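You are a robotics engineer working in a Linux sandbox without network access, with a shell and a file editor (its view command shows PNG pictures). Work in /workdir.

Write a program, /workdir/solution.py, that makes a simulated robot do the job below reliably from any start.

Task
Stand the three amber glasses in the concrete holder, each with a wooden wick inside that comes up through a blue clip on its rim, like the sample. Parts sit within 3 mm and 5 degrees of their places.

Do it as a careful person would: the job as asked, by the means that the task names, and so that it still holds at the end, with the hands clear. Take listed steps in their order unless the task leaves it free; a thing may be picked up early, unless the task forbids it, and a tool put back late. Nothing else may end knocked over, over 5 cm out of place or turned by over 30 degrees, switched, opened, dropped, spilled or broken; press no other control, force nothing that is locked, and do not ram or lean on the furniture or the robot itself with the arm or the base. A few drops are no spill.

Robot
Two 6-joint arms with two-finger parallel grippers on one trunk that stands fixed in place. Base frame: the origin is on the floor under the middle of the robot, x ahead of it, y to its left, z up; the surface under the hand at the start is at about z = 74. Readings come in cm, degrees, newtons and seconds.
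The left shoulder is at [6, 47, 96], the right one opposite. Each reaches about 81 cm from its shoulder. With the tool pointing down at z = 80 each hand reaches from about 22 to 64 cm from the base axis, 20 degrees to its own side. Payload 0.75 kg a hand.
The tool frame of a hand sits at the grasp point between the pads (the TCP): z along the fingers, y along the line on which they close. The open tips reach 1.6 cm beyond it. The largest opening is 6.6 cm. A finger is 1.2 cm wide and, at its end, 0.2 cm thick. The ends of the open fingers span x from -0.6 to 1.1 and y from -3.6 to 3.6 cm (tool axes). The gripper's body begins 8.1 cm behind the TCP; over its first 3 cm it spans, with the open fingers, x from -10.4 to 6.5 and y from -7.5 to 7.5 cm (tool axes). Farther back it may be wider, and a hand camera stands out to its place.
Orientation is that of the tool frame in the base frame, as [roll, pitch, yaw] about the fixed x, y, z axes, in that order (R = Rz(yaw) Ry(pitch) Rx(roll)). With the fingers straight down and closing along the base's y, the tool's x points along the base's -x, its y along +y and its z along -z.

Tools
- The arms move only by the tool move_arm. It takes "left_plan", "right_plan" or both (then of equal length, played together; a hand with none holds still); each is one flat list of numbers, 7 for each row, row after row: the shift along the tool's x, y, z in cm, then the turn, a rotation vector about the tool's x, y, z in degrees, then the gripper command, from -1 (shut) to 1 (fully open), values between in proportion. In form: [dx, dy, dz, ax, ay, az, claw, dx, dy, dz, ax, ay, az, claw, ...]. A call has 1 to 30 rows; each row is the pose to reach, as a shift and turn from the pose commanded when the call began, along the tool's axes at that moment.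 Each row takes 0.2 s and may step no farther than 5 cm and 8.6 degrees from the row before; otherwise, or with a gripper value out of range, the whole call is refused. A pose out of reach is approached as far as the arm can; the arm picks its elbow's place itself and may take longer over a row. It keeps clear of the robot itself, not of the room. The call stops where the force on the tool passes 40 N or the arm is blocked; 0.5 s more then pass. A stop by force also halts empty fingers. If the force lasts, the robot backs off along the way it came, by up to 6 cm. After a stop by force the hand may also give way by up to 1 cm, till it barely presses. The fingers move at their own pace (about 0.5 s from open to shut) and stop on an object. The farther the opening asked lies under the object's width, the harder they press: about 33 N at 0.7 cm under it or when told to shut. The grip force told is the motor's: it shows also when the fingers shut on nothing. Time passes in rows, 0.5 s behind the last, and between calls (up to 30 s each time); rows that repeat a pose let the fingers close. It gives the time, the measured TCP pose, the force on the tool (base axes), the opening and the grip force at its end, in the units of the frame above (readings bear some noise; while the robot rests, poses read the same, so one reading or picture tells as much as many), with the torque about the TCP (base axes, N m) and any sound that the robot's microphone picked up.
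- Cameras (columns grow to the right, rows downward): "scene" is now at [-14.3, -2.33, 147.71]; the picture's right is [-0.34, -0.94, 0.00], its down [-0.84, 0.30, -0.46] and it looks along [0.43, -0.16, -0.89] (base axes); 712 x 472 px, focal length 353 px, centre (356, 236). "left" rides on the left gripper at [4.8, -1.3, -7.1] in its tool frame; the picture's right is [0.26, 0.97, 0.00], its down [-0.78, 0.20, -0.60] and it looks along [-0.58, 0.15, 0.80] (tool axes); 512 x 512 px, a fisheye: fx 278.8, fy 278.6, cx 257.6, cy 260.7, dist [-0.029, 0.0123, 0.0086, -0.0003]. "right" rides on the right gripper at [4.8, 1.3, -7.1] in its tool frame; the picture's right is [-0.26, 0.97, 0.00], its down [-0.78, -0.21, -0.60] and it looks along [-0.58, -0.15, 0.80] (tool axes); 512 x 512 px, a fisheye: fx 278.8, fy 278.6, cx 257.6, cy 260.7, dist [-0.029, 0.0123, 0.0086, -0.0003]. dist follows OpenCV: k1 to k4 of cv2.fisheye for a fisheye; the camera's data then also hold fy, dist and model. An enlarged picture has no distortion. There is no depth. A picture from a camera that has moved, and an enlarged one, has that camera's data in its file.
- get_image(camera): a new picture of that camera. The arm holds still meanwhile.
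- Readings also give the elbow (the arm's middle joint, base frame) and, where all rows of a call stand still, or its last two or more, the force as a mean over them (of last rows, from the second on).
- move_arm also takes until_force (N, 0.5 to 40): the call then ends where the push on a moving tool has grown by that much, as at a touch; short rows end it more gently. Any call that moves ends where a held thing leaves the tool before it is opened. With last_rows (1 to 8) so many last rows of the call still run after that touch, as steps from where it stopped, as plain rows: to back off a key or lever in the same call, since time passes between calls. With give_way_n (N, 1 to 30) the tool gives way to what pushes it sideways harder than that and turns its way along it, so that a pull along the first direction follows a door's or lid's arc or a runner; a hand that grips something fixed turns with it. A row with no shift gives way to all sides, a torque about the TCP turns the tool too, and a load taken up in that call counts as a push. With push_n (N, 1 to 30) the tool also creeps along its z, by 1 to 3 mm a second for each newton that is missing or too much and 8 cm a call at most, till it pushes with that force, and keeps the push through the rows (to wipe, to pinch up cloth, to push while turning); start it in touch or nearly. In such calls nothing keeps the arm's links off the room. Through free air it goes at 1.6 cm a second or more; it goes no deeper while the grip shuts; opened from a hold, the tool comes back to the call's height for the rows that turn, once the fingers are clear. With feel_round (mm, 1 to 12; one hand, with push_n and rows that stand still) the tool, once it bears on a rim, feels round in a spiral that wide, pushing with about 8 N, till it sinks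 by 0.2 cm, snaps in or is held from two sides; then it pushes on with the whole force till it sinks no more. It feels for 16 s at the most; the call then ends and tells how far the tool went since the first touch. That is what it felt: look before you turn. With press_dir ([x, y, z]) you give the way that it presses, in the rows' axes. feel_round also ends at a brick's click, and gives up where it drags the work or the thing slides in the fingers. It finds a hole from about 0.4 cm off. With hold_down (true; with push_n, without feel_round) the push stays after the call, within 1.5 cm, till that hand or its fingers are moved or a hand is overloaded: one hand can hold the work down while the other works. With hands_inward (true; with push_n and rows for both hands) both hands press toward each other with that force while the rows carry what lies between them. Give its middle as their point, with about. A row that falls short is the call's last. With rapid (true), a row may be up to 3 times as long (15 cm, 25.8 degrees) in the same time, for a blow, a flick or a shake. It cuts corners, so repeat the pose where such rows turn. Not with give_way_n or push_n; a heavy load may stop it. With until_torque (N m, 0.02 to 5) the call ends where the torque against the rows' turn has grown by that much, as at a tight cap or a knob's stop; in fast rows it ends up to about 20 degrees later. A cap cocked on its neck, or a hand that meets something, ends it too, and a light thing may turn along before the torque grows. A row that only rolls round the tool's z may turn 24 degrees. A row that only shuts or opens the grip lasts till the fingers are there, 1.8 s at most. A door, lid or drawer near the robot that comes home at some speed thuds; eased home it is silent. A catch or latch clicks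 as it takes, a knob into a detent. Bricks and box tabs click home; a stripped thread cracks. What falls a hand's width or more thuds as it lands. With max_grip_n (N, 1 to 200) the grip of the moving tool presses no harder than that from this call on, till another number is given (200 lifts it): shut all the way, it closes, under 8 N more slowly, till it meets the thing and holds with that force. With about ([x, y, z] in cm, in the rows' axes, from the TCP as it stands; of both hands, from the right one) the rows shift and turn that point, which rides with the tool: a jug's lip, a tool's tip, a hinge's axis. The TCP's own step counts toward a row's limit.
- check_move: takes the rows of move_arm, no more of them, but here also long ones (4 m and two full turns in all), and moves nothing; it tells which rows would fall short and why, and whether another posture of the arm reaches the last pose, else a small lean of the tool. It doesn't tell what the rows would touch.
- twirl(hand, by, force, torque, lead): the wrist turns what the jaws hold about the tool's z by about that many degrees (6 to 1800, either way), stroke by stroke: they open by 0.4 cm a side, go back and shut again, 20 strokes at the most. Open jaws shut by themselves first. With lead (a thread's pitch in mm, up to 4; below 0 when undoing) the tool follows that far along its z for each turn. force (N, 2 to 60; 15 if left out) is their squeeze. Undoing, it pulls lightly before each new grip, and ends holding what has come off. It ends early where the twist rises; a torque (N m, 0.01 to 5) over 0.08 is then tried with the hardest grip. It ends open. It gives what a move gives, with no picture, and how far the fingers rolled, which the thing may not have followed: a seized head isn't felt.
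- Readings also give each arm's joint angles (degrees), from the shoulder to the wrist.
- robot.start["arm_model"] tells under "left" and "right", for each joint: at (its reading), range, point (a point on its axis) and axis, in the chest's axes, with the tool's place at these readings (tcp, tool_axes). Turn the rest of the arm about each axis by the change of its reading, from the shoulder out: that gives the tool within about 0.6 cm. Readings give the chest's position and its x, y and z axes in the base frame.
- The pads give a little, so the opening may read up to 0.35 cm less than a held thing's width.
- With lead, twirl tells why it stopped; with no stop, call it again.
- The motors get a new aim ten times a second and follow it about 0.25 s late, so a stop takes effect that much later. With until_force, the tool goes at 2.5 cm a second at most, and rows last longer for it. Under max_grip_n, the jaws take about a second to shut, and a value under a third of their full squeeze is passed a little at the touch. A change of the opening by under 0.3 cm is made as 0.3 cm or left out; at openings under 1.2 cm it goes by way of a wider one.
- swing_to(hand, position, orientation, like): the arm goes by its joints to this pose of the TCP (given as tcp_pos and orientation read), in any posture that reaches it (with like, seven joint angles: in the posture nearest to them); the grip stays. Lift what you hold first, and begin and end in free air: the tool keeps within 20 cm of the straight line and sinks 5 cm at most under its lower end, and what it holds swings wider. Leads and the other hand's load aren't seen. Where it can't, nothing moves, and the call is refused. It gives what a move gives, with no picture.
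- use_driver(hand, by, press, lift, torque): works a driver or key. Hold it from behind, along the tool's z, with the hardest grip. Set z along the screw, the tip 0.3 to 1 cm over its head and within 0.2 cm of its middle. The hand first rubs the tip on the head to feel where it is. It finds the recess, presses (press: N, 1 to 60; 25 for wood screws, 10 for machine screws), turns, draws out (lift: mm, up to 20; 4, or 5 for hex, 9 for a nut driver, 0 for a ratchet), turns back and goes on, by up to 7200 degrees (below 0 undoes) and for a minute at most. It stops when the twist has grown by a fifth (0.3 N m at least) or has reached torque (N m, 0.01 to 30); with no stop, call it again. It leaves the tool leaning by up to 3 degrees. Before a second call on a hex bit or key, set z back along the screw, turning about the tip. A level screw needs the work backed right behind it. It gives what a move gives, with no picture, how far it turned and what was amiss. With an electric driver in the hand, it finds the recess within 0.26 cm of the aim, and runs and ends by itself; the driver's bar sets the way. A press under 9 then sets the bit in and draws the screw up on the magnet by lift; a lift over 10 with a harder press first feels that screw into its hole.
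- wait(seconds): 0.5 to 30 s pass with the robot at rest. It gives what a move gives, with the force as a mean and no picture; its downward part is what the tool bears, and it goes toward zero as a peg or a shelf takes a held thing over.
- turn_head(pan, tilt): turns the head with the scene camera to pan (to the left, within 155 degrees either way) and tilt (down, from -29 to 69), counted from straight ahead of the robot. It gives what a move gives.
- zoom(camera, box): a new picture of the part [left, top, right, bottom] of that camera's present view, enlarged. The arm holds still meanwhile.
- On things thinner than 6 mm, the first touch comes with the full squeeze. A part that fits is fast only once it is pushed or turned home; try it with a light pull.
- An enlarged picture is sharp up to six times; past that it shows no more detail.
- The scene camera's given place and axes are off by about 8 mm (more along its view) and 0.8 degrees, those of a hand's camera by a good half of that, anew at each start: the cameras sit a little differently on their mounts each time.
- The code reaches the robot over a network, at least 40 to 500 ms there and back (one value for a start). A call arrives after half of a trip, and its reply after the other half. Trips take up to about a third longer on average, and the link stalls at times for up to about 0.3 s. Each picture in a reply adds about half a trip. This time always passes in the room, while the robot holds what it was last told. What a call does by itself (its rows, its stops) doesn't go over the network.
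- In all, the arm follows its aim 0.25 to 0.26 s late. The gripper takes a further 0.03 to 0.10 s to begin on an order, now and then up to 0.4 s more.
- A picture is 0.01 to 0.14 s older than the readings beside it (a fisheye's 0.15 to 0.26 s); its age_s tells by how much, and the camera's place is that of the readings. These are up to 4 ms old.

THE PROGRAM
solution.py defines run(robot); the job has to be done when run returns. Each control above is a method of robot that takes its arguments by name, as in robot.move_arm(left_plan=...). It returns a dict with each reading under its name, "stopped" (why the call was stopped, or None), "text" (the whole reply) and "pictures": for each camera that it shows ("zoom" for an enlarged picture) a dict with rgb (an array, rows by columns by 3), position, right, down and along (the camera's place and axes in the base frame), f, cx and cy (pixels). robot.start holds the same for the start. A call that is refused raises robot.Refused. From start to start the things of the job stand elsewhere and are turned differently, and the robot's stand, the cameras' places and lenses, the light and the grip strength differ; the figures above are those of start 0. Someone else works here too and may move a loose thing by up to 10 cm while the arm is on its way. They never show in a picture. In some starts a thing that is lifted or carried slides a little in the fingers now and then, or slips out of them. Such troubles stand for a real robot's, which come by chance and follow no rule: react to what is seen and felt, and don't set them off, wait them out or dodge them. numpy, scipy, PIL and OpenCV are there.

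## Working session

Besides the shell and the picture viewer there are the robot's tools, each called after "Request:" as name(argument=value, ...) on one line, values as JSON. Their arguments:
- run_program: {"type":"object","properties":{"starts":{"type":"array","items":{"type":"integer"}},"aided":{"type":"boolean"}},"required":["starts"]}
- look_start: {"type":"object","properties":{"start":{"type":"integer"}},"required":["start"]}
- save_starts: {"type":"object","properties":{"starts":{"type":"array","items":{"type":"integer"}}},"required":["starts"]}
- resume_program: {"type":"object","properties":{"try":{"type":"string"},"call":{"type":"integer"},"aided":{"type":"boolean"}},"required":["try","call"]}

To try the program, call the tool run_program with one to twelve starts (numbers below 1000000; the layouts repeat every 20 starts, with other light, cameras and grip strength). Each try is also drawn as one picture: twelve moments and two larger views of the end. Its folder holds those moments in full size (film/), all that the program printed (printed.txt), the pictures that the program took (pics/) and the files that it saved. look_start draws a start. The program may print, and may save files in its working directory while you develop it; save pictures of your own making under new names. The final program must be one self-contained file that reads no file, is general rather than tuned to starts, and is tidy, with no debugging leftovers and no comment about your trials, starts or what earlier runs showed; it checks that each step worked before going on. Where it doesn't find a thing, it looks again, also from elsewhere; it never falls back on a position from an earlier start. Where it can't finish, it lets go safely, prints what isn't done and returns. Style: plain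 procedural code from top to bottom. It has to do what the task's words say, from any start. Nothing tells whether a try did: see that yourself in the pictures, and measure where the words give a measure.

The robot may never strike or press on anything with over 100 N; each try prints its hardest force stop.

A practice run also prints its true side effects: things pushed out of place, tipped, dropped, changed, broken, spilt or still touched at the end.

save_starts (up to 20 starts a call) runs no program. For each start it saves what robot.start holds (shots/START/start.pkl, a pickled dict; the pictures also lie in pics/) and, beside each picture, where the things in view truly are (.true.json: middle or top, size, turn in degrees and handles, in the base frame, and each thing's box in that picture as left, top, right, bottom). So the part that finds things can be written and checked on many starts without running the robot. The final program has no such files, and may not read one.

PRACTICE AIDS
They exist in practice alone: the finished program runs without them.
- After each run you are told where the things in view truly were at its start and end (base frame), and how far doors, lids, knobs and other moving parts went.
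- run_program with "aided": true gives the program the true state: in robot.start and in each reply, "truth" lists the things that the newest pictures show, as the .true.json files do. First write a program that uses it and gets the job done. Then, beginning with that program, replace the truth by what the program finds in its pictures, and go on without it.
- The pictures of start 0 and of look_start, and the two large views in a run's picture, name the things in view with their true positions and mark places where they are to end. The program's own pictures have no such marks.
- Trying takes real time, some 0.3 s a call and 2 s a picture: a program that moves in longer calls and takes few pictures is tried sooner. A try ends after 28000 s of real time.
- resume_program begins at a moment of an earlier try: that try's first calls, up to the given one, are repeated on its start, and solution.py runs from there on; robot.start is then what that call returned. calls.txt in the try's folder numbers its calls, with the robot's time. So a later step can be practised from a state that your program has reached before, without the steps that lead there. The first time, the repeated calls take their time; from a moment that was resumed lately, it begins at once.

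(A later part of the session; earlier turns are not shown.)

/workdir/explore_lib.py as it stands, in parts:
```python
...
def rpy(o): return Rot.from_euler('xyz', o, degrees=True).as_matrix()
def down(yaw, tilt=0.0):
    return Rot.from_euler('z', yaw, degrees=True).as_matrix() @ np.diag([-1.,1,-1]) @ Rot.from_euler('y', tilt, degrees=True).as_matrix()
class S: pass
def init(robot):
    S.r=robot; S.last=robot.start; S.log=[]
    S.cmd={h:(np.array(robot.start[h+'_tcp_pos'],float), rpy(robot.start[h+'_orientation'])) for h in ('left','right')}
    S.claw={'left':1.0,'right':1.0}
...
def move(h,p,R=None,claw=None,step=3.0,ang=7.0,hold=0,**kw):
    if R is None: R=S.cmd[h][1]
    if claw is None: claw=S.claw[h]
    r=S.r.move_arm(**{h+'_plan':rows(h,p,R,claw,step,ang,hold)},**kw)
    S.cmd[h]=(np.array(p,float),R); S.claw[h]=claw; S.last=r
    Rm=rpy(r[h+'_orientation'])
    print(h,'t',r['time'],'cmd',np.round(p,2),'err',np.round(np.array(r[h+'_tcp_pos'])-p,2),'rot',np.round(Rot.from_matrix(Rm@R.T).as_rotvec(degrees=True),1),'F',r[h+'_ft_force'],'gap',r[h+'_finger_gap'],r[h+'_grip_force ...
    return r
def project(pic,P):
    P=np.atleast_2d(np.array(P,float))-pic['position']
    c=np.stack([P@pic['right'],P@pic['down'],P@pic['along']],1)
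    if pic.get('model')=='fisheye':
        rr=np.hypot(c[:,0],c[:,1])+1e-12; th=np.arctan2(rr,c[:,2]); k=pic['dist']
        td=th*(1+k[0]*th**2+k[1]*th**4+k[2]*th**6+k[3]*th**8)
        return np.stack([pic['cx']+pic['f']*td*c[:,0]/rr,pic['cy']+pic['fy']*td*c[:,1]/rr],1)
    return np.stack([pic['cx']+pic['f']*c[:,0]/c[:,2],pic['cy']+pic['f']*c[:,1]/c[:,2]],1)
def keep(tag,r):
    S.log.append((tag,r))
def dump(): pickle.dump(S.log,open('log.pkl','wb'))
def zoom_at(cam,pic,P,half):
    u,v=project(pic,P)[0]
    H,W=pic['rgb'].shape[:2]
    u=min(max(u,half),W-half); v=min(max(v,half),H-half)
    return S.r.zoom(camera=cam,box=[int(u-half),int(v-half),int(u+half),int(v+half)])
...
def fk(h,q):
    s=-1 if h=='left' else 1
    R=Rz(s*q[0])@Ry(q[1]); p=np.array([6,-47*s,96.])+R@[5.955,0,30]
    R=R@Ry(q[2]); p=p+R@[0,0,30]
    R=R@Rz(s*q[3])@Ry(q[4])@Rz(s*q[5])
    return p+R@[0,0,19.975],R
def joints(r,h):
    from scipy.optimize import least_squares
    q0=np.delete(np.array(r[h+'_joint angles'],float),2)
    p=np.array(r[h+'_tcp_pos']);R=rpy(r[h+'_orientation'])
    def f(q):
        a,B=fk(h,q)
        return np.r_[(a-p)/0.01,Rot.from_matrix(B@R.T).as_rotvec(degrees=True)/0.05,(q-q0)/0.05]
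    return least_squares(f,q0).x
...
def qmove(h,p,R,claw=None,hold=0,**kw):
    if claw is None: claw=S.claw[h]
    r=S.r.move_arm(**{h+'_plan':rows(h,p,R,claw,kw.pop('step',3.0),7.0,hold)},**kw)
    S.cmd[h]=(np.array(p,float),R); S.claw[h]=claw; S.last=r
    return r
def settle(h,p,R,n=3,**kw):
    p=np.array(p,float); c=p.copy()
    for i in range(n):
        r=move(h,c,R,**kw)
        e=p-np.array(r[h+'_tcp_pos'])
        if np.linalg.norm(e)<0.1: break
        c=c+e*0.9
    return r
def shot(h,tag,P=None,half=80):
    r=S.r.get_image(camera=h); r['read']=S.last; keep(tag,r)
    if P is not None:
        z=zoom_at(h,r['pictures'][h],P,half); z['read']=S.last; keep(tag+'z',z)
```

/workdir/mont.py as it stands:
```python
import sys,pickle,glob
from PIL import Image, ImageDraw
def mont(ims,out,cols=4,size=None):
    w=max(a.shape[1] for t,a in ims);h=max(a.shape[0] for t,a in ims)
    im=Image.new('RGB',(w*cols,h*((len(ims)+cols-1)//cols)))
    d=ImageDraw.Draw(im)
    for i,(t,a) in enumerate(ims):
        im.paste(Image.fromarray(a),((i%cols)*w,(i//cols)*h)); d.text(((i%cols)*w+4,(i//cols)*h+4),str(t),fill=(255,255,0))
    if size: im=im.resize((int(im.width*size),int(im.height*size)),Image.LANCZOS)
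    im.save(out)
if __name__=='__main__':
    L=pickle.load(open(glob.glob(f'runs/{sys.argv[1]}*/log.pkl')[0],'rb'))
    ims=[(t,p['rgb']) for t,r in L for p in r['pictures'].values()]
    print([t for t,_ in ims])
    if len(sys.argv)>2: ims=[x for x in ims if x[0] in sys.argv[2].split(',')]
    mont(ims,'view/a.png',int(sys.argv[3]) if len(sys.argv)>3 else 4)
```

View /workdir/view/a.png

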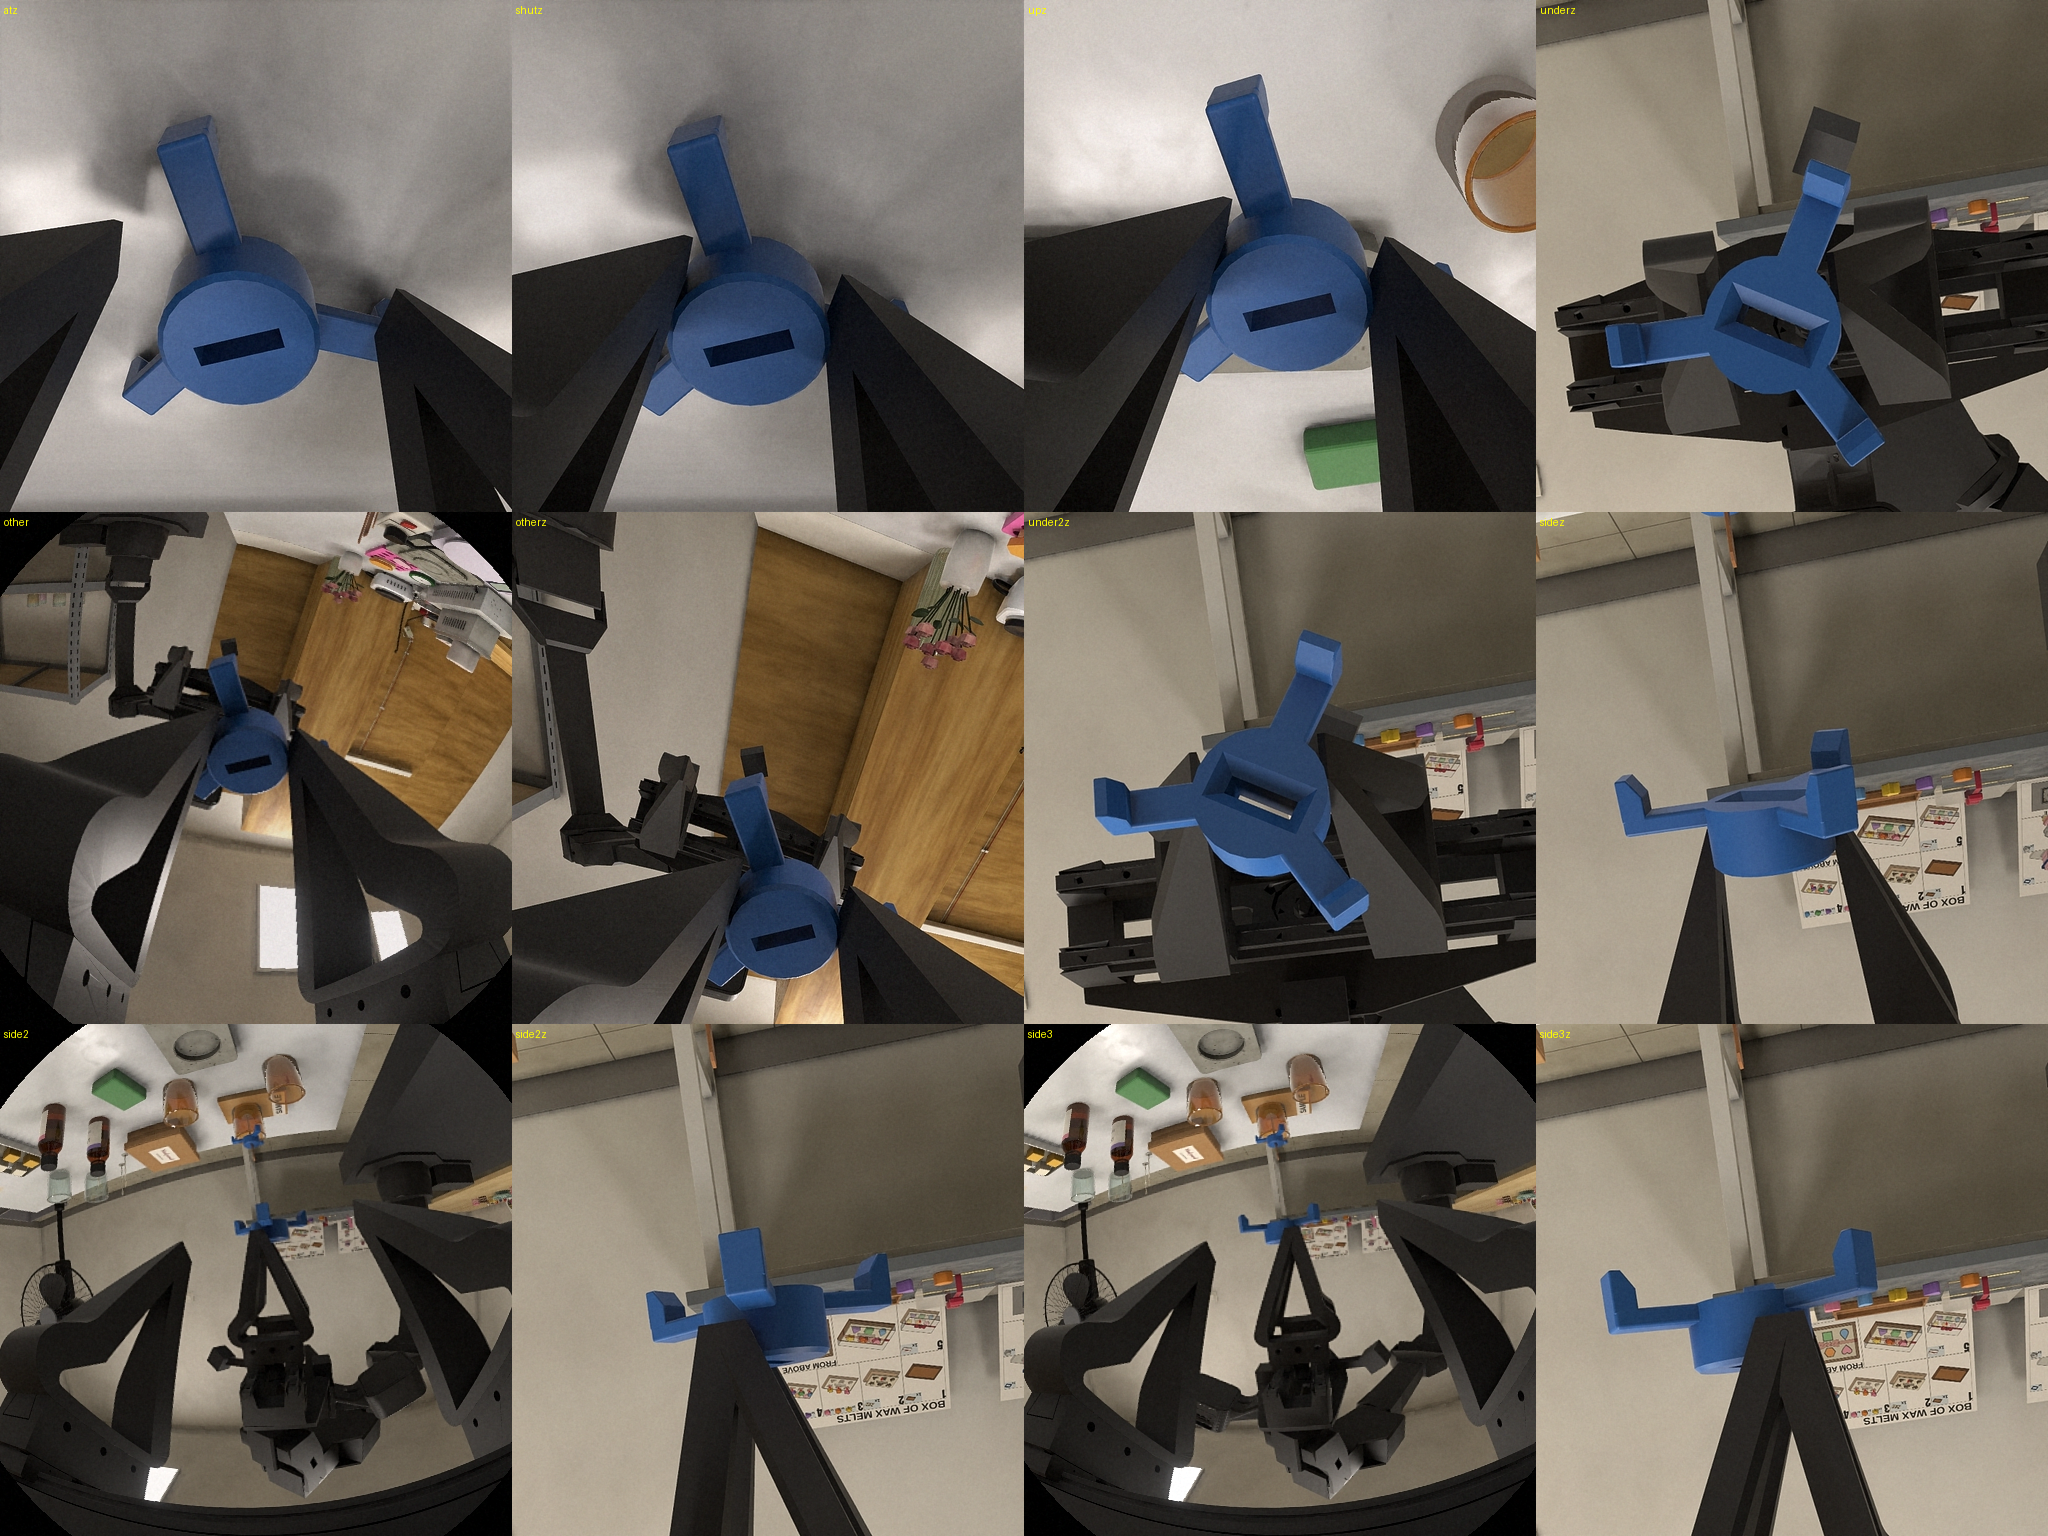

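```bash
cd /workdir && cat > ov.py <<'EOF'
import pickle,numpy as np,cv2,sys
from explore_lib import *
from mont import mont
L=pickle.load(open('runs/006_start7/log.pkl','rb'))
H=np.array([45.5,3,74])
ims=[]
for t,r in L:
    if t not in ('left0','left2','leftc','right0','right1','rightc'): continue
    pic=r['pictures'][r['hand']]; a=pic['rgb'].copy()
    th=np.linspace(0,2*np.pi,60)
    P=[H+[2.7*np.cos(x),y+2.7*np.sin(x),2.2] for y in(-8,0,8) for x in th]
    P+=[H+[x,y,2.2] for x in(-4,4) for y in np.linspace(-12.5,12.5,60)]+[H+[x,y,2.2] for y in(-12.5,12.5) for x in np.linspace(-4,4,20)]
    for u,v in project(pic,P): cv2.circle(a,(int(u),int(v)),0,(255,0,0),-1)
    ims.append((t,a))
mont(ims,'view/a.png',3)
EOF
python3 ov.py
```

```text
(no output)
```

View /workdir/view/a.png

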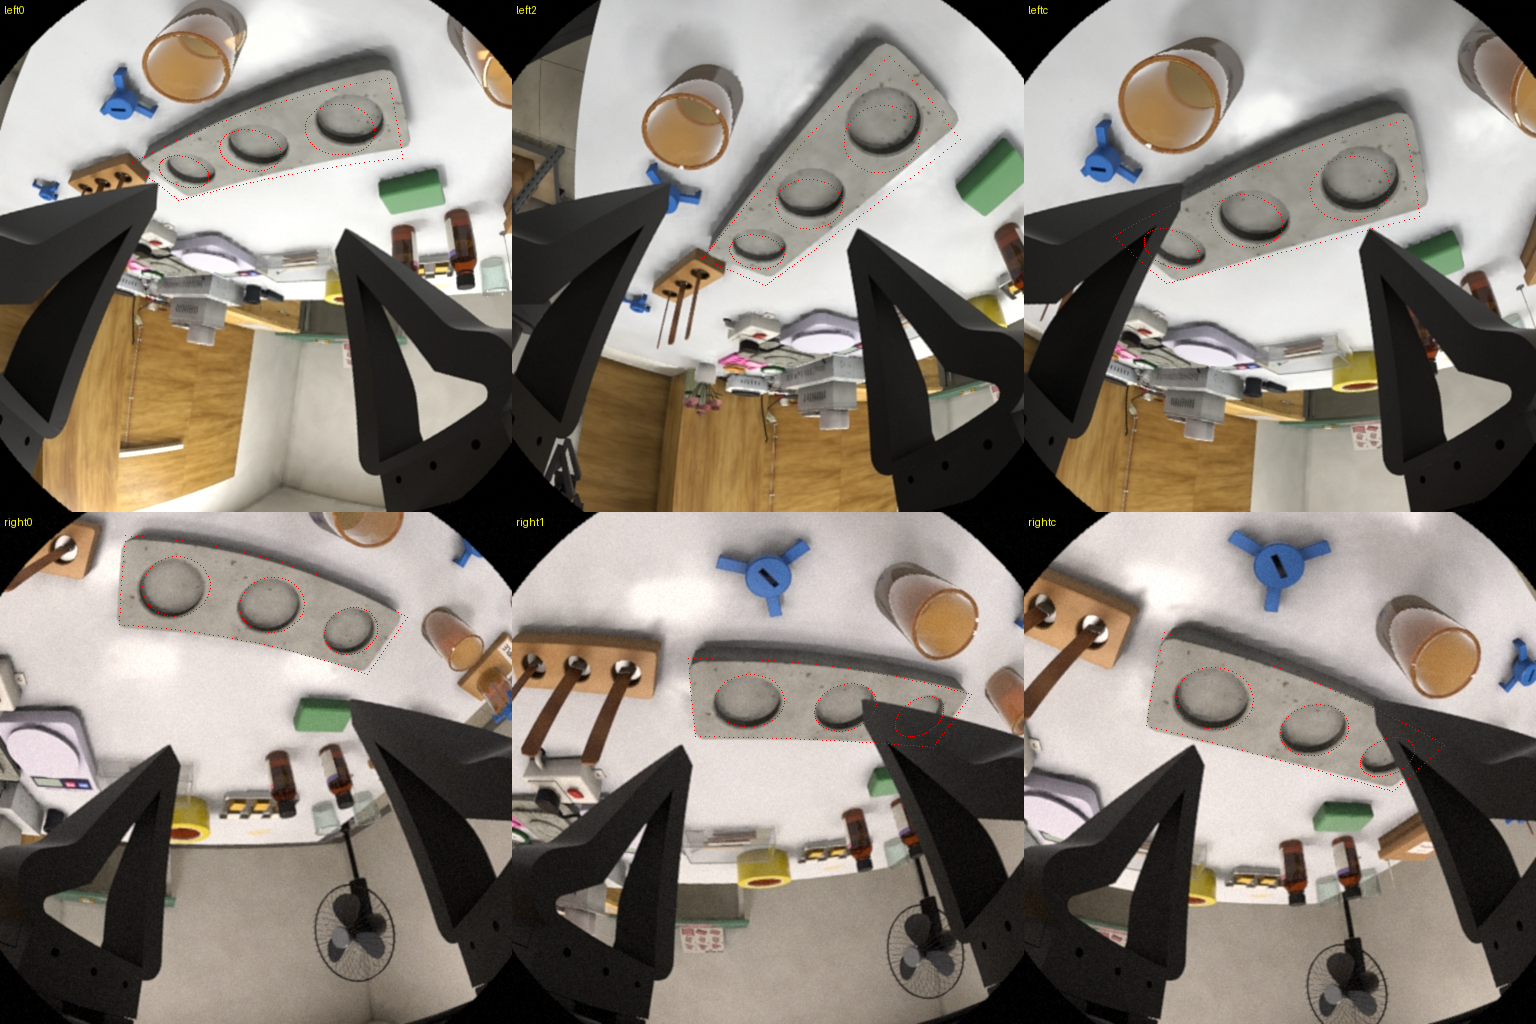

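```bash
cd /workdir && cat > vis.py <<'EOF'
import numpy as np, cv2
from scipy.spatial.transform import Rotation

def frame(R=None, p=(0,0,0)):
    T=np.eye(4); T[:3,3]=p
    if R is not None: T[:3,:3]=R
    return T
def turn(axis,deg): return Rotation.from_euler(axis,deg,degrees=True).as_matrix()
def put(T,X): return np.asarray(X,float)@T[:3,:3].T+T[:3,3]
inv=np.linalg.inv
def camera_of(pic):
    R=np.stack([pic['right'],pic['down'],pic['along']],1)
    return frame(Rotation.from_matrix(R).as_matrix(),pic['position'])
def to_pixels(pic,C):
    if pic.get('model')=='fisheye':
        r=np.hypot(C[...,0],C[...,1])+1e-12; a=np.arctan2(r,C[...,2]); k=pic['dist']; b=a*a
        s=a*(1+b*(k[0]+b*(k[1]+b*(k[2]+b*k[3]))))/r
    else: s=1/np.maximum(C[...,2],1e-3)
    return np.stack([pic['cx']+pic['f']*s*C[...,0],pic['cy']+pic.get('fy',pic['f'])*s*C[...,1]],-1)
def sample(img,uv):
    uv=np.asarray(uv,np.float32)
    return cv2.remap(img,uv[...,0],uv[...,1],cv2.INTER_LINEAR,borderMode=cv2.BORDER_REPLICATE)
def ring(r,z,n,c=(0,0)):
    a=np.arange(n)*2*np.pi/n
    X=np.stack([c[0]+r*np.cos(a),c[1]+r*np.sin(a),np.full(n,float(z))],1)
    return X,np.stack([-np.sin(a),np.cos(a),0*a],1),np.stack([np.cos(a),np.sin(a),0*a],1)
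def line(a,b,out,n):
    a,b=np.array(a,float),np.array(b,float); t=(np.arange(n)+.5)[:,None]/n
    return a+(b-a)*t,np.tile((b-a)/np.linalg.norm(b-a),(n,1)),np.tile(np.array(out,float),(n,1))
def join(parts): return [np.concatenate(x) for x in zip(*parts)]
def nudge(T,d):
    return T@frame(Rotation.from_rotvec(d[3:]).as_matrix(),d[:3])

def holder_edges(eye,dims=(12.4,3.9,2.55,8.0)):
    a,b,r,s=dims
    parts=[ring(r,0,60,(x,0)) for x in(-s,0,s)]
    for g in(-1,1):
        for X,D,O in (line((-11.5,g*b,0),(11.5,g*b,0),(0,g,0),70),line((g*a,-3,0),(g*a,3,0),(g,0,0),24)):
            parts.append((X,D,O if (eye-X[0])@O[0]<0 else -O))
    return join(parts)

def fit(pic,img,ok,edges,T,spread=(8,5,3,2,1.3,1.0,1.0),prior=(2,2,2,.1,.1,.1),full=0.08,detail=False):
    """T: object in camera."""
    T0=T; W=np.diag(1/np.array(prior,float)**2)
    for s in spread:
        X,D,O=edges(inv(T)[:3,3])
        uv=to_pixels(pic,put(T,X)); d=to_pixels(pic,put(T,X+.01*D))-uv; o=to_pixels(pic,put(T,X+.01*O))-uv
        n=np.stack([d[:,1],-d[:,0]],1); n/=np.linalg.norm(n,axis=1)[:,None]+1e-12
        n*=np.sign((n*o).sum(1))[:,None]
        t=np.arange(-int(2.5*s+2)*2,int(2.5*s+2)*2+1)*.5
        at=uv[:,None]+t[None,:,None]*n[:,None]
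        g=sample(img,at+.75*n[:,None])-sample(img,at-.75*n[:,None])
        g*=sample(ok,at)>.99
        L=np.zeros_like(g); a,b,c=g[:,:-2],g[:,1:-1],g[:,2:]
        L[:,1:-1]=np.where((b>=a)&(b>c),np.clip(b/full,0,1)**2,0)
        tt=np.tile(t,(len(X),1)); tt[:,1:-1]+=.25*np.clip((a-c)/np.minimum(a-2*b+c,-1e-9),-1,1)
        J=np.stack([((to_pixels(pic,put(nudge(T,e*1e-4),X))-uv)*n).sum(1)/1e-4 for e in np.eye(6)],1)
        E=inv(T0)@T; e0=np.r_[E[:3,3],Rotation.from_matrix(E[:3,:3]).as_rotvec()]
        step=np.zeros(6)
        for _ in range(4):
            w=L*np.exp(-.5*((tt-(J@step)[:,None])/s)**2); m=w.sum(1)
            aim=(w*tt).sum(1)/(m+1e-9); wt=m/(m+.15)
            A=(J.T*wt)@J/(4*s*s)
            step=np.linalg.solve(A+W,(J.T*wt)@aim/(4*s*s)-W@e0)
        T=nudge(T,step)
    seen=sample(ok,uv[None])[0]>.99
    res=aim-J@step
    if detail: return T,dict(uv=uv,n=n,aim=aim,wt=wt,res=res,seen=seen,X=X,O=O,J=J)
    return T,(wt>.5).sum()/max(seen.sum(),1)
def usable(pic):
    rgb=pic['rgb'].astype(np.float32); v=cv2.GaussianBlur(rgb.max(2),(0,0),1)
    dark=cv2.morphologyEx((v<62).astype(np.uint8),cv2.MORPH_OPEN,np.ones((11,11),np.uint8))
    bad=cv2.dilate(dark,np.ones((9,9),np.uint8)); bad[:2]=bad[-2:]=1; bad[:,:2]=bad[:,-2:]=1
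    return (1-bad).astype(np.float32)
def grey(pic): return np.log(cv2.GaussianBlur(pic['rgb'].astype(np.float32).mean(2),(0,0),.7)+40)
def draw(pic,info,k=1):
    a=cv2.resize(pic['rgb'],None,fx=k,fy=k,interpolation=cv2.INTER_CUBIC)
    for u,w in zip(info['uv'],info['wt']):
        cv2.circle(a,(int(round((u[0]+.5)*k-.5)),int(round((u[1]+.5)*k-.5))),0 if k<2 else 1,(0,255,0) if w>.5 else (255,0,0),-1)
    return a
EOF
cat > errfit.py <<'EOF'
import pickle,sys
from vis import *
from mont import mont
np.set_printoptions(precision=2,suppress=True,linewidth=170)
HH={0:(40.5,3),7:(45.5,3),16:(45.5,3)}
out={}
ims=[]
for k in HH:
    L=pickle.load(open(f'runs/006_start{k}/log.pkl','rb'))
    Hw=frame(turn('z',-90),[*HH[k],76.2])
    rowsJ=[];
    for t,r in L:
        pic=r['pictures'][r['hand']]; C=camera_of(pic)
        T,info=fit(pic,grey(pic),usable(pic),holder_edges,inv(C)@Hw,spread=(12,12,8,5,3,2,1.3,1,1),detail=True)
        Ct=Hw@inv(T)
        q=(info['wt']>.5).sum()/info['seen'].sum()
        w=info['wt']; rms=np.sqrt((w*info['res']**2).sum()/w.sum())
        out[k,t]=(r['read'],C,Ct,q,rms,r['hand'])
        if k==7: print(k,t,round(q,2),round(rms,2),Ct[:3,3]-C[:3,3],Rotation.from_matrix(Ct[:3,:3]@C[:3,:3].T).as_rotvec(degrees=True))
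        if t in('left0','rightc'): ims.append((t,draw(pic,info)))
        if q>.6:
            dims=np.array((12.4,3.9,2.55,8.0)); eye=inv(T)[:3,3]
            Jd=np.stack([((to_pixels(pic,put(T,holder_edges(eye,dims+e*1e-3)[0]))-to_pixels(pic,put(T,info['X'])))*info['n']).sum(1)/1e-3 for e in np.eye(4)],1)
            sw=np.sqrt(w); A=info['J']*sw[:,None]; P=lambda B:B-A@np.linalg.lstsq(A,B,rcond=None)[0]
            rowsJ.append((P(Jd*sw[:,None]),P(info['res']*sw)))
    Jd=np.concatenate([a for a,b in rowsJ]);rr=np.concatenate([b for a,b in rowsJ])
    print(k,len(rowsJ),'dims',np.round(dims[:3]+np.linalg.lstsq(Jd[:,:3],rr,rcond=None)[0],3).tolist())
pickle.dump(out,open('errs.pkl','wb'))
mont(ims,'view/a.png',3)
EOF
python3 errfit.py
```

```text
0 42 dims [12.304, 3.876, 2.547]
7 left0 0.93 0.5 [ 0.33 -0.38 -0.2 ] [ 0.12 -1.74 -2.49]
7 left1 0.98 0.6 [ 0.22 -0.16 -0.18] [ 0.05 -1.08 -2.93]
7 left2 0.95 0.53 [ 0.38 -0.49 -0.82] [-0.93 -3.03 -2.45]
7 left3 0.99 0.5 [ 0.44  0.08 -0.7 ] [-1.25 -0.89 -2.95]
7 left4 0.92 0.4 [ 0.34 -0.43 -1.02] [-1.26 -2.38 -2.78]
7 left5 0.98 0.41 [ 0.55 -0.17 -0.66] [-1.32 -1.81 -2.75]
7 left6 0.98 0.48 [ 0.12  0.05 -1.11] [-1.52 -2.21 -3.14]
7 left7 0.97 0.46 [ 0.57 -0.57 -0.5 ] [-1.11 -0.41 -2.39]
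7 left8 0.98 0.39 [ 0.59 -0.15 -0.52] [-0.82 -2.2  -2.55]
7 left9 0.99 0.44 [ 0.65 -0.03 -0.48] [-0.81 -0.95 -2.91]
7 left10 0.95 0.56 [ 0.48 -0.36 -0.8 ] [-0.64 -3.39 -2.27]
7 left11 1.01 0.53 [ 0.14  0.13 -0.15] [ 0.36  0.87 -3.44]
7 left12 0.97 0.49 [ 0.49  0.12 -0.62] [-0.97 -0.3  -2.87]
7 left13 0.98 0.44 [ 0.45  0.12 -0.58] [-0.96 -0.45 -3.07]
7 leftc 0.97 0.59 [ 0.43 -0.25 -0.34] [-0.36 -1.2  -2.59]
7 leftd0 0.97 0.59 [ 0.39 -0.27 -0.42] [-0.54 -1.45 -2.78]
7 leftd1 0.96 0.61 [ 0.39 -0.27 -0.47] [-0.44 -1.51 -2.64]
7 leftd2 0.97 0.59 [ 0.32 -0.16 -0.83] [-0.89 -2.25 -3.05]
7 leftd3 0.96 0.6 [ 0.41 -0.24 -0.46] [-0.58 -1.5  -2.75]
7 leftd4 0.97 0.55 [ 0.44 -0.3  -0.37] [-0.43 -1.49 -2.65]
7 leftd5 0.95 0.55 [ 0.4  -0.28 -0.37] [-0.43 -1.29 -2.66]
7 right0 1.0 0.48 [ 0.71 -0.09  0.05] [ 1.16  1.95 -0.14]
7 right1 0.96 0.61 [0.29 0.2  0.18] [ 0.56  1.11 -0.87]
7 right2 0.99 0.46 [0.48 0.14 0.05] [ 0.8   1.31 -0.28]
7 right3 0.98 0.5 [ 0.21 -0.21 -0.15] [1.09 0.69 0.01]
7 right4 0.99 0.51 [ 0.58 -0.11 -0.05] [ 1.31  1.47 -0.31]
7 right5 0.99 0.55 [ 0.81 -0.04  0.11] [ 1.24  2.34 -0.4 ]
7 right6 0.99 0.54 [ 0.28 -0.21 -0.12] [ 1.    0.92 -0.25]
7 right7 0.93 0.69 [1.01 0.08 0.37] [ 1.12  3.67 -0.53]
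7 right8 0.78 0.46 [ 0.87 -0.09 -0.44] [2.08 2.65 0.14]
7 right9 0.98 0.5 [ 0.32 -0.26 -0.13] [ 1.16  0.91 -0.16]
7 right10 0.98 0.54 [0.77 0.09 0.32] [ 1.14  2.6  -0.6 ]
7 right11 0.89 0.66 [0.56 0.06 0.45] [ 1.05  2.45 -0.82]
7 right12 0.98 0.53 [ 0.27  0.01 -0.04] [ 0.58  0.84 -0.64]
7 right13 0.95 0.53 [0.63 0.07 0.15] [ 1.38  2.07 -0.59]
7 rightc 0.97 0.61 [0.39 0.14 0.22] [ 0.99  1.55 -0.91]
7 rightd0 0.97 0.62 [0.35 0.1  0.19] [ 0.97  1.45 -0.92]
7 rightd1 0.97 0.58 [0.39 0.15 0.22] [ 0.89  1.59 -0.99]
7 rightd2 0.97 0.65 [0.35 0.07 0.21] [ 1.02  1.44 -0.9 ]
7 rightd3 0.96 0.6 [0.39 0.12 0.24] [ 0.97  1.61 -0.94]
7 rightd4 0.98 0.55 [0.43 0.11 0.21] [ 0.98  1.65 -0.88]
7 rightd5 0.96 0.62 [0.32 0.12 0.2 ] [ 0.94  1.39 -0.95]
7 42 dims [12.292, 3.882, 2.539]
16 42 dims [12.312, 3.89, 2.541]
```

View /workdir/view/a.png

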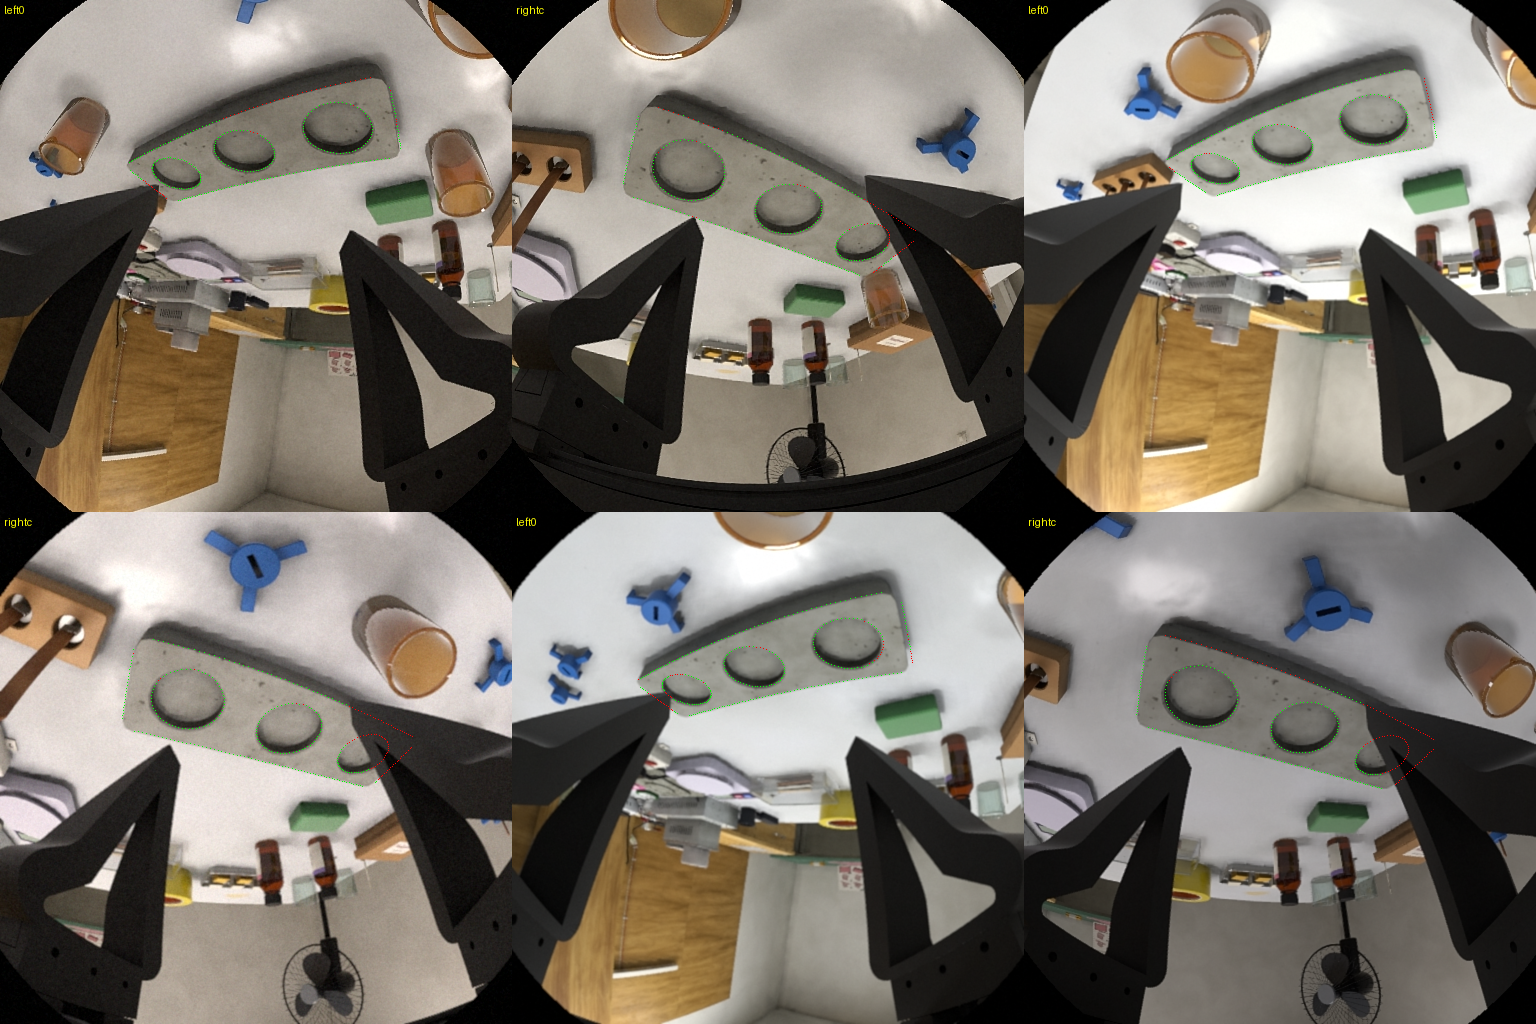

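```bash
cd /workdir && sed -i 's/dims=(12.4,3.9,2.55,8.0)/dims=(12.28,3.875,2.54,8.0)/' vis.py && sed -i 's/np.array((12.4,3.9,2.55,8.0))/np.array((12.28,3.875,2.54,8.0))/; s/if k==7: print/if 0: print/' errfit.py && python3 errfit.py && cat > errmodel.py <<'EOF'
import pickle
from vis import *
from explore_lib import fk,joints,rpy
from scipy.optimize import least_squares
np.set_printoptions(precision=2,suppress=True,linewidth=170)
E=pickle.load(open('errs.pkl','rb'))
HH={0:(40.5,3),7:(45.5,3),16:(45.5,3)}
def rv(R): return Rotation.from_matrix(R).as_rotvec(degrees=True)
def torque(h,q):
    # potential energy gradient with a rough mass model
    def U(q):
        s=-1 if h=='left' else 1
        R=turn('z',s*q[0])@turn('y',q[1]); e=R@[5.955,0,30]; R2=R@turn('y',q[2]); w=e+R2@[0,0,30]
        p,R3=fk(h,q)
        return .8*e[2]/2+.9*(e[2]+w[2])/2+1.0*(w[2]+R3[2,2]*9)
    return np.array([-(U(q+d*.01)-U(q-d*.01))/np.radians(.02) for d in np.eye(6)])/10
for k in HH:
  for h in('left','right'):
    D=[(joints(r,h),C,Ct,frame(rpy(r[h+'_orientation']),r[h+'_tcp_pos']),np.array(r[h+'_ft_force'])) for (kk,t),(r,C,Ct,q,rms,hh) in E.items() if kk==k and hh==h and q>.85]
    M=inv(frame(*fk(h,D[0][0])[::-1]))@D[0][1]
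    tq=[torque(h,d[0]) for d in D]
    H=np.r_[HH[k],76.2]
    for name,use in (('offs',0),('offs+sag',1),('offs+sag+scale',2)):
        def f(x):
            out=[]
            for (q,C,Ct,T,F),t in zip(D,tq):
                qq=q+x[:6]+(use>0)*x[12:18]*t
                p,R=fk(h,qq); Cp=nudge(frame(R,p)@M,np.r_[x[6:9],np.radians(x[9:12])])
                P=H+(Ct[:3,3]-H)*(1+(use>1)*x[18]*.01)
                out.append(np.r_[(Cp[:3,3]-P)/.05,rv(Cp[:3,:3]@Ct[:3,:3].T)/.2])
            return np.r_[np.concatenate(out),x[:6]/3,x[6:9]/.3,x[9:12]/.4,x[12:18]/2,x[18]/3]
        s=least_squares(f,np.zeros(19),loss='soft_l1',f_scale=2); r=f(s.x)[:6*len(D)].reshape(-1,6)
        print(k,h,name,len(D),'rms',r.std(0)*np.r_[[.05]*3,[.2]*3],'offs',s.x[:6],'cam',s.x[6:12],'sag',s.x[[13,14,15,16]],'scale',s.x[18].round(2))
EOF
python3 errmodel.py
```

```text
0 42 dims [12.279, 3.879, 2.547]
7 42 dims [12.256, 3.877, 2.538]
16 42 dims [12.259, 3.886, 2.541]
0 left offs 21 rms [0.11 0.08 0.13 0.18 0.36 0.13] offs [-0.74  1.21 -0.96  0.38  0.63 -0.56] cam [ 0.03  0.07  0.53 -0.09 -0.22 -0.16] sag [0. 0. 0. 0.] scale 0.0
0 left offs+sag 21 rms [0.13 0.07 0.11 0.17 0.35 0.1 ] offs [-0.74  2.16 -2.87  0.41  0.46 -0.56] cam [ 0.03  0.16  0.45 -0.05 -0.19 -0.13] sag [-0.11  0.5  -0.74 -0.59] scale 0.0
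0 left offs+sag+scale 21 rms [0.13 0.05 0.11 0.14 0.37 0.1 ] offs [-0.71  1.26 -0.65  0.39  0.59 -0.52] cam [ 0.01  0.19  0.33  0.02 -0.18 -0.12] sag [-0.05  0.03 -0.88 -0.76] scale 1.86
0 right offs 20 rms [0.15 0.09 0.07 0.16 0.29 0.11] offs [ 1.54  1.24 -1.34 -2.62 -1.43 -0.9 ] cam [-0.41  0.97 -0.73  0.05  0.14  0.15] sag [0. 0. 0. 0.] scale 0.0
0 right offs+sag 20 rms [0.16 0.08 0.07 0.16 0.29 0.09] offs [ 1.54  1.51 -2.49 -2.62 -1.48 -0.87] cam [-0.4   0.97 -0.74  0.13  0.12  0.13] sag [-0.03  0.29 -0.45 -0.36] scale 0.0
0 right offs+sag+scale 20 rms [0.15 0.08 0.07 0.17 0.28 0.08] offs [ 1.52  1.81 -3.21 -2.63 -1.54 -0.88] cam [-0.4   0.99 -0.7   0.11  0.13  0.14] sag [-0.05  0.44 -0.41 -0.39] scale -0.6
7 left offs 21 rms [0.11 0.13 0.1  0.12 0.35 0.09] offs [ 0.06  0.09  0.41  0.43 -2.15 -2.96] cam [0.12 0.05 0.38 0.24 0.16 0.16] sag [0. 0. 0. 0.] scale 0.0
7 left offs+sag 21 rms [0.13 0.11 0.09 0.17 0.32 0.1 ] offs [ 0.06  0.2  -1.03  0.43 -2.13 -2.96] cam [0.1  0.08 0.4  0.23 0.16 0.16] sag [-0.02  0.37  0.29 -0.39] scale 0.0
7 left offs+sag+scale 21 rms [0.13 0.1  0.08 0.15 0.35 0.1 ] offs [ 0.07 -0.56  0.93  0.41 -1.99 -2.94] cam [0.1  0.06 0.31 0.29 0.17 0.17] sag [ 0.02 -0.04  0.17 -0.5 ] scale 1.47
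7 right offs 20 rms [0.13 0.05 0.1  0.12 0.29 0.16] offs [-0.58  1.66 -1.75  1.57  0.84 -0.36] cam [-0.23  0.47 -0.36 -0.51  0.9   0.6 ] sag [0. 0. 0. 0.] scale 0.0
7 right offs+sag 20 rms [0.13 0.05 0.1  0.13 0.29 0.09] offs [-0.58  1.22 -1.53  1.6   0.75 -0.35] cam [-0.25  0.46 -0.45 -0.25  0.82  0.57] sag [ 0.05 -0.06 -1.51 -0.73] scale 0.0
7 right offs+sag+scale 20 rms [0.13 0.05 0.1  0.13 0.3  0.1 ] offs [-0.58  1.14 -1.32  1.61  0.76 -0.36] cam [-0.25  0.46 -0.47 -0.25  0.82  0.57] sag [ 0.06 -0.1  -1.52 -0.73] scale 0.17
16 left offs 21 rms [0.13 0.09 0.12 0.22 0.36 0.13] offs [-0.02  2.02 -1.8  -1.77  1.39  1.75] cam [ 0.13  0.51  0.16  0.2   0.08 -0.01] sag [0. 0. 0. 0.] scale 0.0
16 left offs+sag 21 rms [0.13 0.08 0.1  0.24 0.36 0.12] offs [-0.02  2.94 -3.43 -1.75  1.23  1.76] cam [0.13 0.57 0.1  0.27 0.11 0.02] sag [-0.1   0.41 -0.82 -0.22] scale 0.0
16 left offs+sag+scale 21 rms [0.14 0.08 0.09 0.21 0.4  0.12] offs [ 0.    1.99 -0.82 -1.78  1.39  1.78] cam [ 0.12  0.57 -0.02  0.31  0.11  0.02] sag [-0.04 -0.14 -0.88 -0.39] scale 1.85
16 right offs 20 rms [0.08 0.04 0.1  0.18 0.26 0.16] offs [ 0.3   1.45 -1.48 -0.53 -0.15  0.95] cam [ 0.35  0.46 -0.02  0.45  0.63  0.37] sag [0. 0. 0. 0.] scale 0.0
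16 right offs+sag 20 rms [0.07 0.04 0.1  0.16 0.26 0.12] offs [ 0.3   1.28 -1.95 -0.51 -0.22  0.98] cam [ 0.34  0.46 -0.1   0.7   0.56  0.33] sag [ 0.02  0.11 -1.35 -0.9 ] scale 0.0
16 right offs+sag+scale 20 rms [0.08 0.04 0.09 0.16 0.27 0.12] offs [ 0.31  0.7  -0.66 -0.5  -0.16  0.97] cam [ 0.34  0.43 -0.17  0.73  0.54  0.32] sag [ 0.06 -0.15 -1.37 -0.95] scale 1.01
```

```bash
cd /workdir && cat > ex5.py <<'EOF'
def tru(name,near):
    L=[t for t in S.last['truth'] if t['name']==name]
    t=min(L,key=lambda t:np.linalg.norm(np.array(t['centre'])-near)); print('   truth',t['name'],t['centre'],t['yaw'],t['tilt'],t['foot_top_z']); return np.array(t['centre'])
def run(robot):
    init(robot); np.set_printoptions(precision=2,suppress=True,linewidth=160)
    h='left'
    sc=robot.start['pictures']['scene']
    move('right',[30,-35,103],down(0))
    for i,R in enumerate((down(0,0),down(-90,0),down(-90,-60))):
        qmove(h,[33,10,92],R); r=zoom_at('scene',sc,np.array([33,10,92])-R[:,2]*6,75); r['read']=S.last; keep(f'hand{i}',r)
    qmove(h,[40.5,11,84],down(-30),hold=1)
    shot(h,'pocket',[40.5,11,76],90)
    for c in (0.5,0,-0.5,-1,1):
        qmove(h,[40.5,11,84],down(-30),claw=c,hold=4); print(S.last['left_finger_gap']); shot(h,f'gap{c}',S.last['left_tcp_pos'],125)
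    move(h,[46.1,20.5,90],down(-30))
    settle(h,[46.1,20.5,84],down(-30))
    shot(h,'glass',[46.1,20.5,78],110)
    settle(h,[46.1,20.5,79.3],down(-30))
    move(h,S.cmd[h][0],claw=-1,hold=5,max_grip_n=20)
    move(h,[46.1,20.5,84]); shot(h,'held',[46.1,20.5,80],150)
    tru('amber glass',[46,20,80])
    p=np.array([40.5,11,83]); move(h,p)
    for z in (80.5,80.0,79.6,79.2):
        for i in range(2):
            g=tru('amber glass',[40,11,80]); p=p+np.array([40.5,11,z])-g; move(h,p)
        if z==80.0: shot(h,'over',[40.5,11,79],150)
    for i in range(5):
        p=p-[0,0,.4]; move(h,p); tru('amber glass',[40,11,80])
    shot(h,'in',[40.5,11,79],150)
    move(h,p,claw=1,hold=3); move(h,p+[0,0,6]); tru('amber glass',[40,11,80])
    shot(h,'stood',[40.5,11,79],110)
    move(h,[33,25,100],down(0))
    h='right'
    R=down(107); move(h,[44.3,-15.5,92],R,claw=0)
    settle(h,[44.3,-15.5,87.5],R); shot(h,'wick',[44.3,-15.5,81],90)
    settle(h,[44.3,-15.5,83.7],R); move(h,S.cmd[h][0],claw=-1,hold=5,max_grip_n=15)
    move(h,[44.3,-15.5,92]); tru('wooden wick',[44,-15,88]); shot(h,'wickheld',[44.3,-15.5,87],90)
    move(h,[36,0,98],down(60))
    move('left',[36,9,93],down(-90,-60)); shot('left','wside',[36,0,93],130); shot('left','wbase',[36,0,89.5],45);shot('left','wtop',[36,0,97],60)
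    move(h,[36,0,98],down(0)); shot('left','wside2',[36,0,93],130); shot('left','wbase2',[36,0,89.5],45)
    tru('wooden wick',[36,0,93])
    dump()
EOF
cat explore_lib.py ex5.py > solution.py
```

```text
(no output)
```

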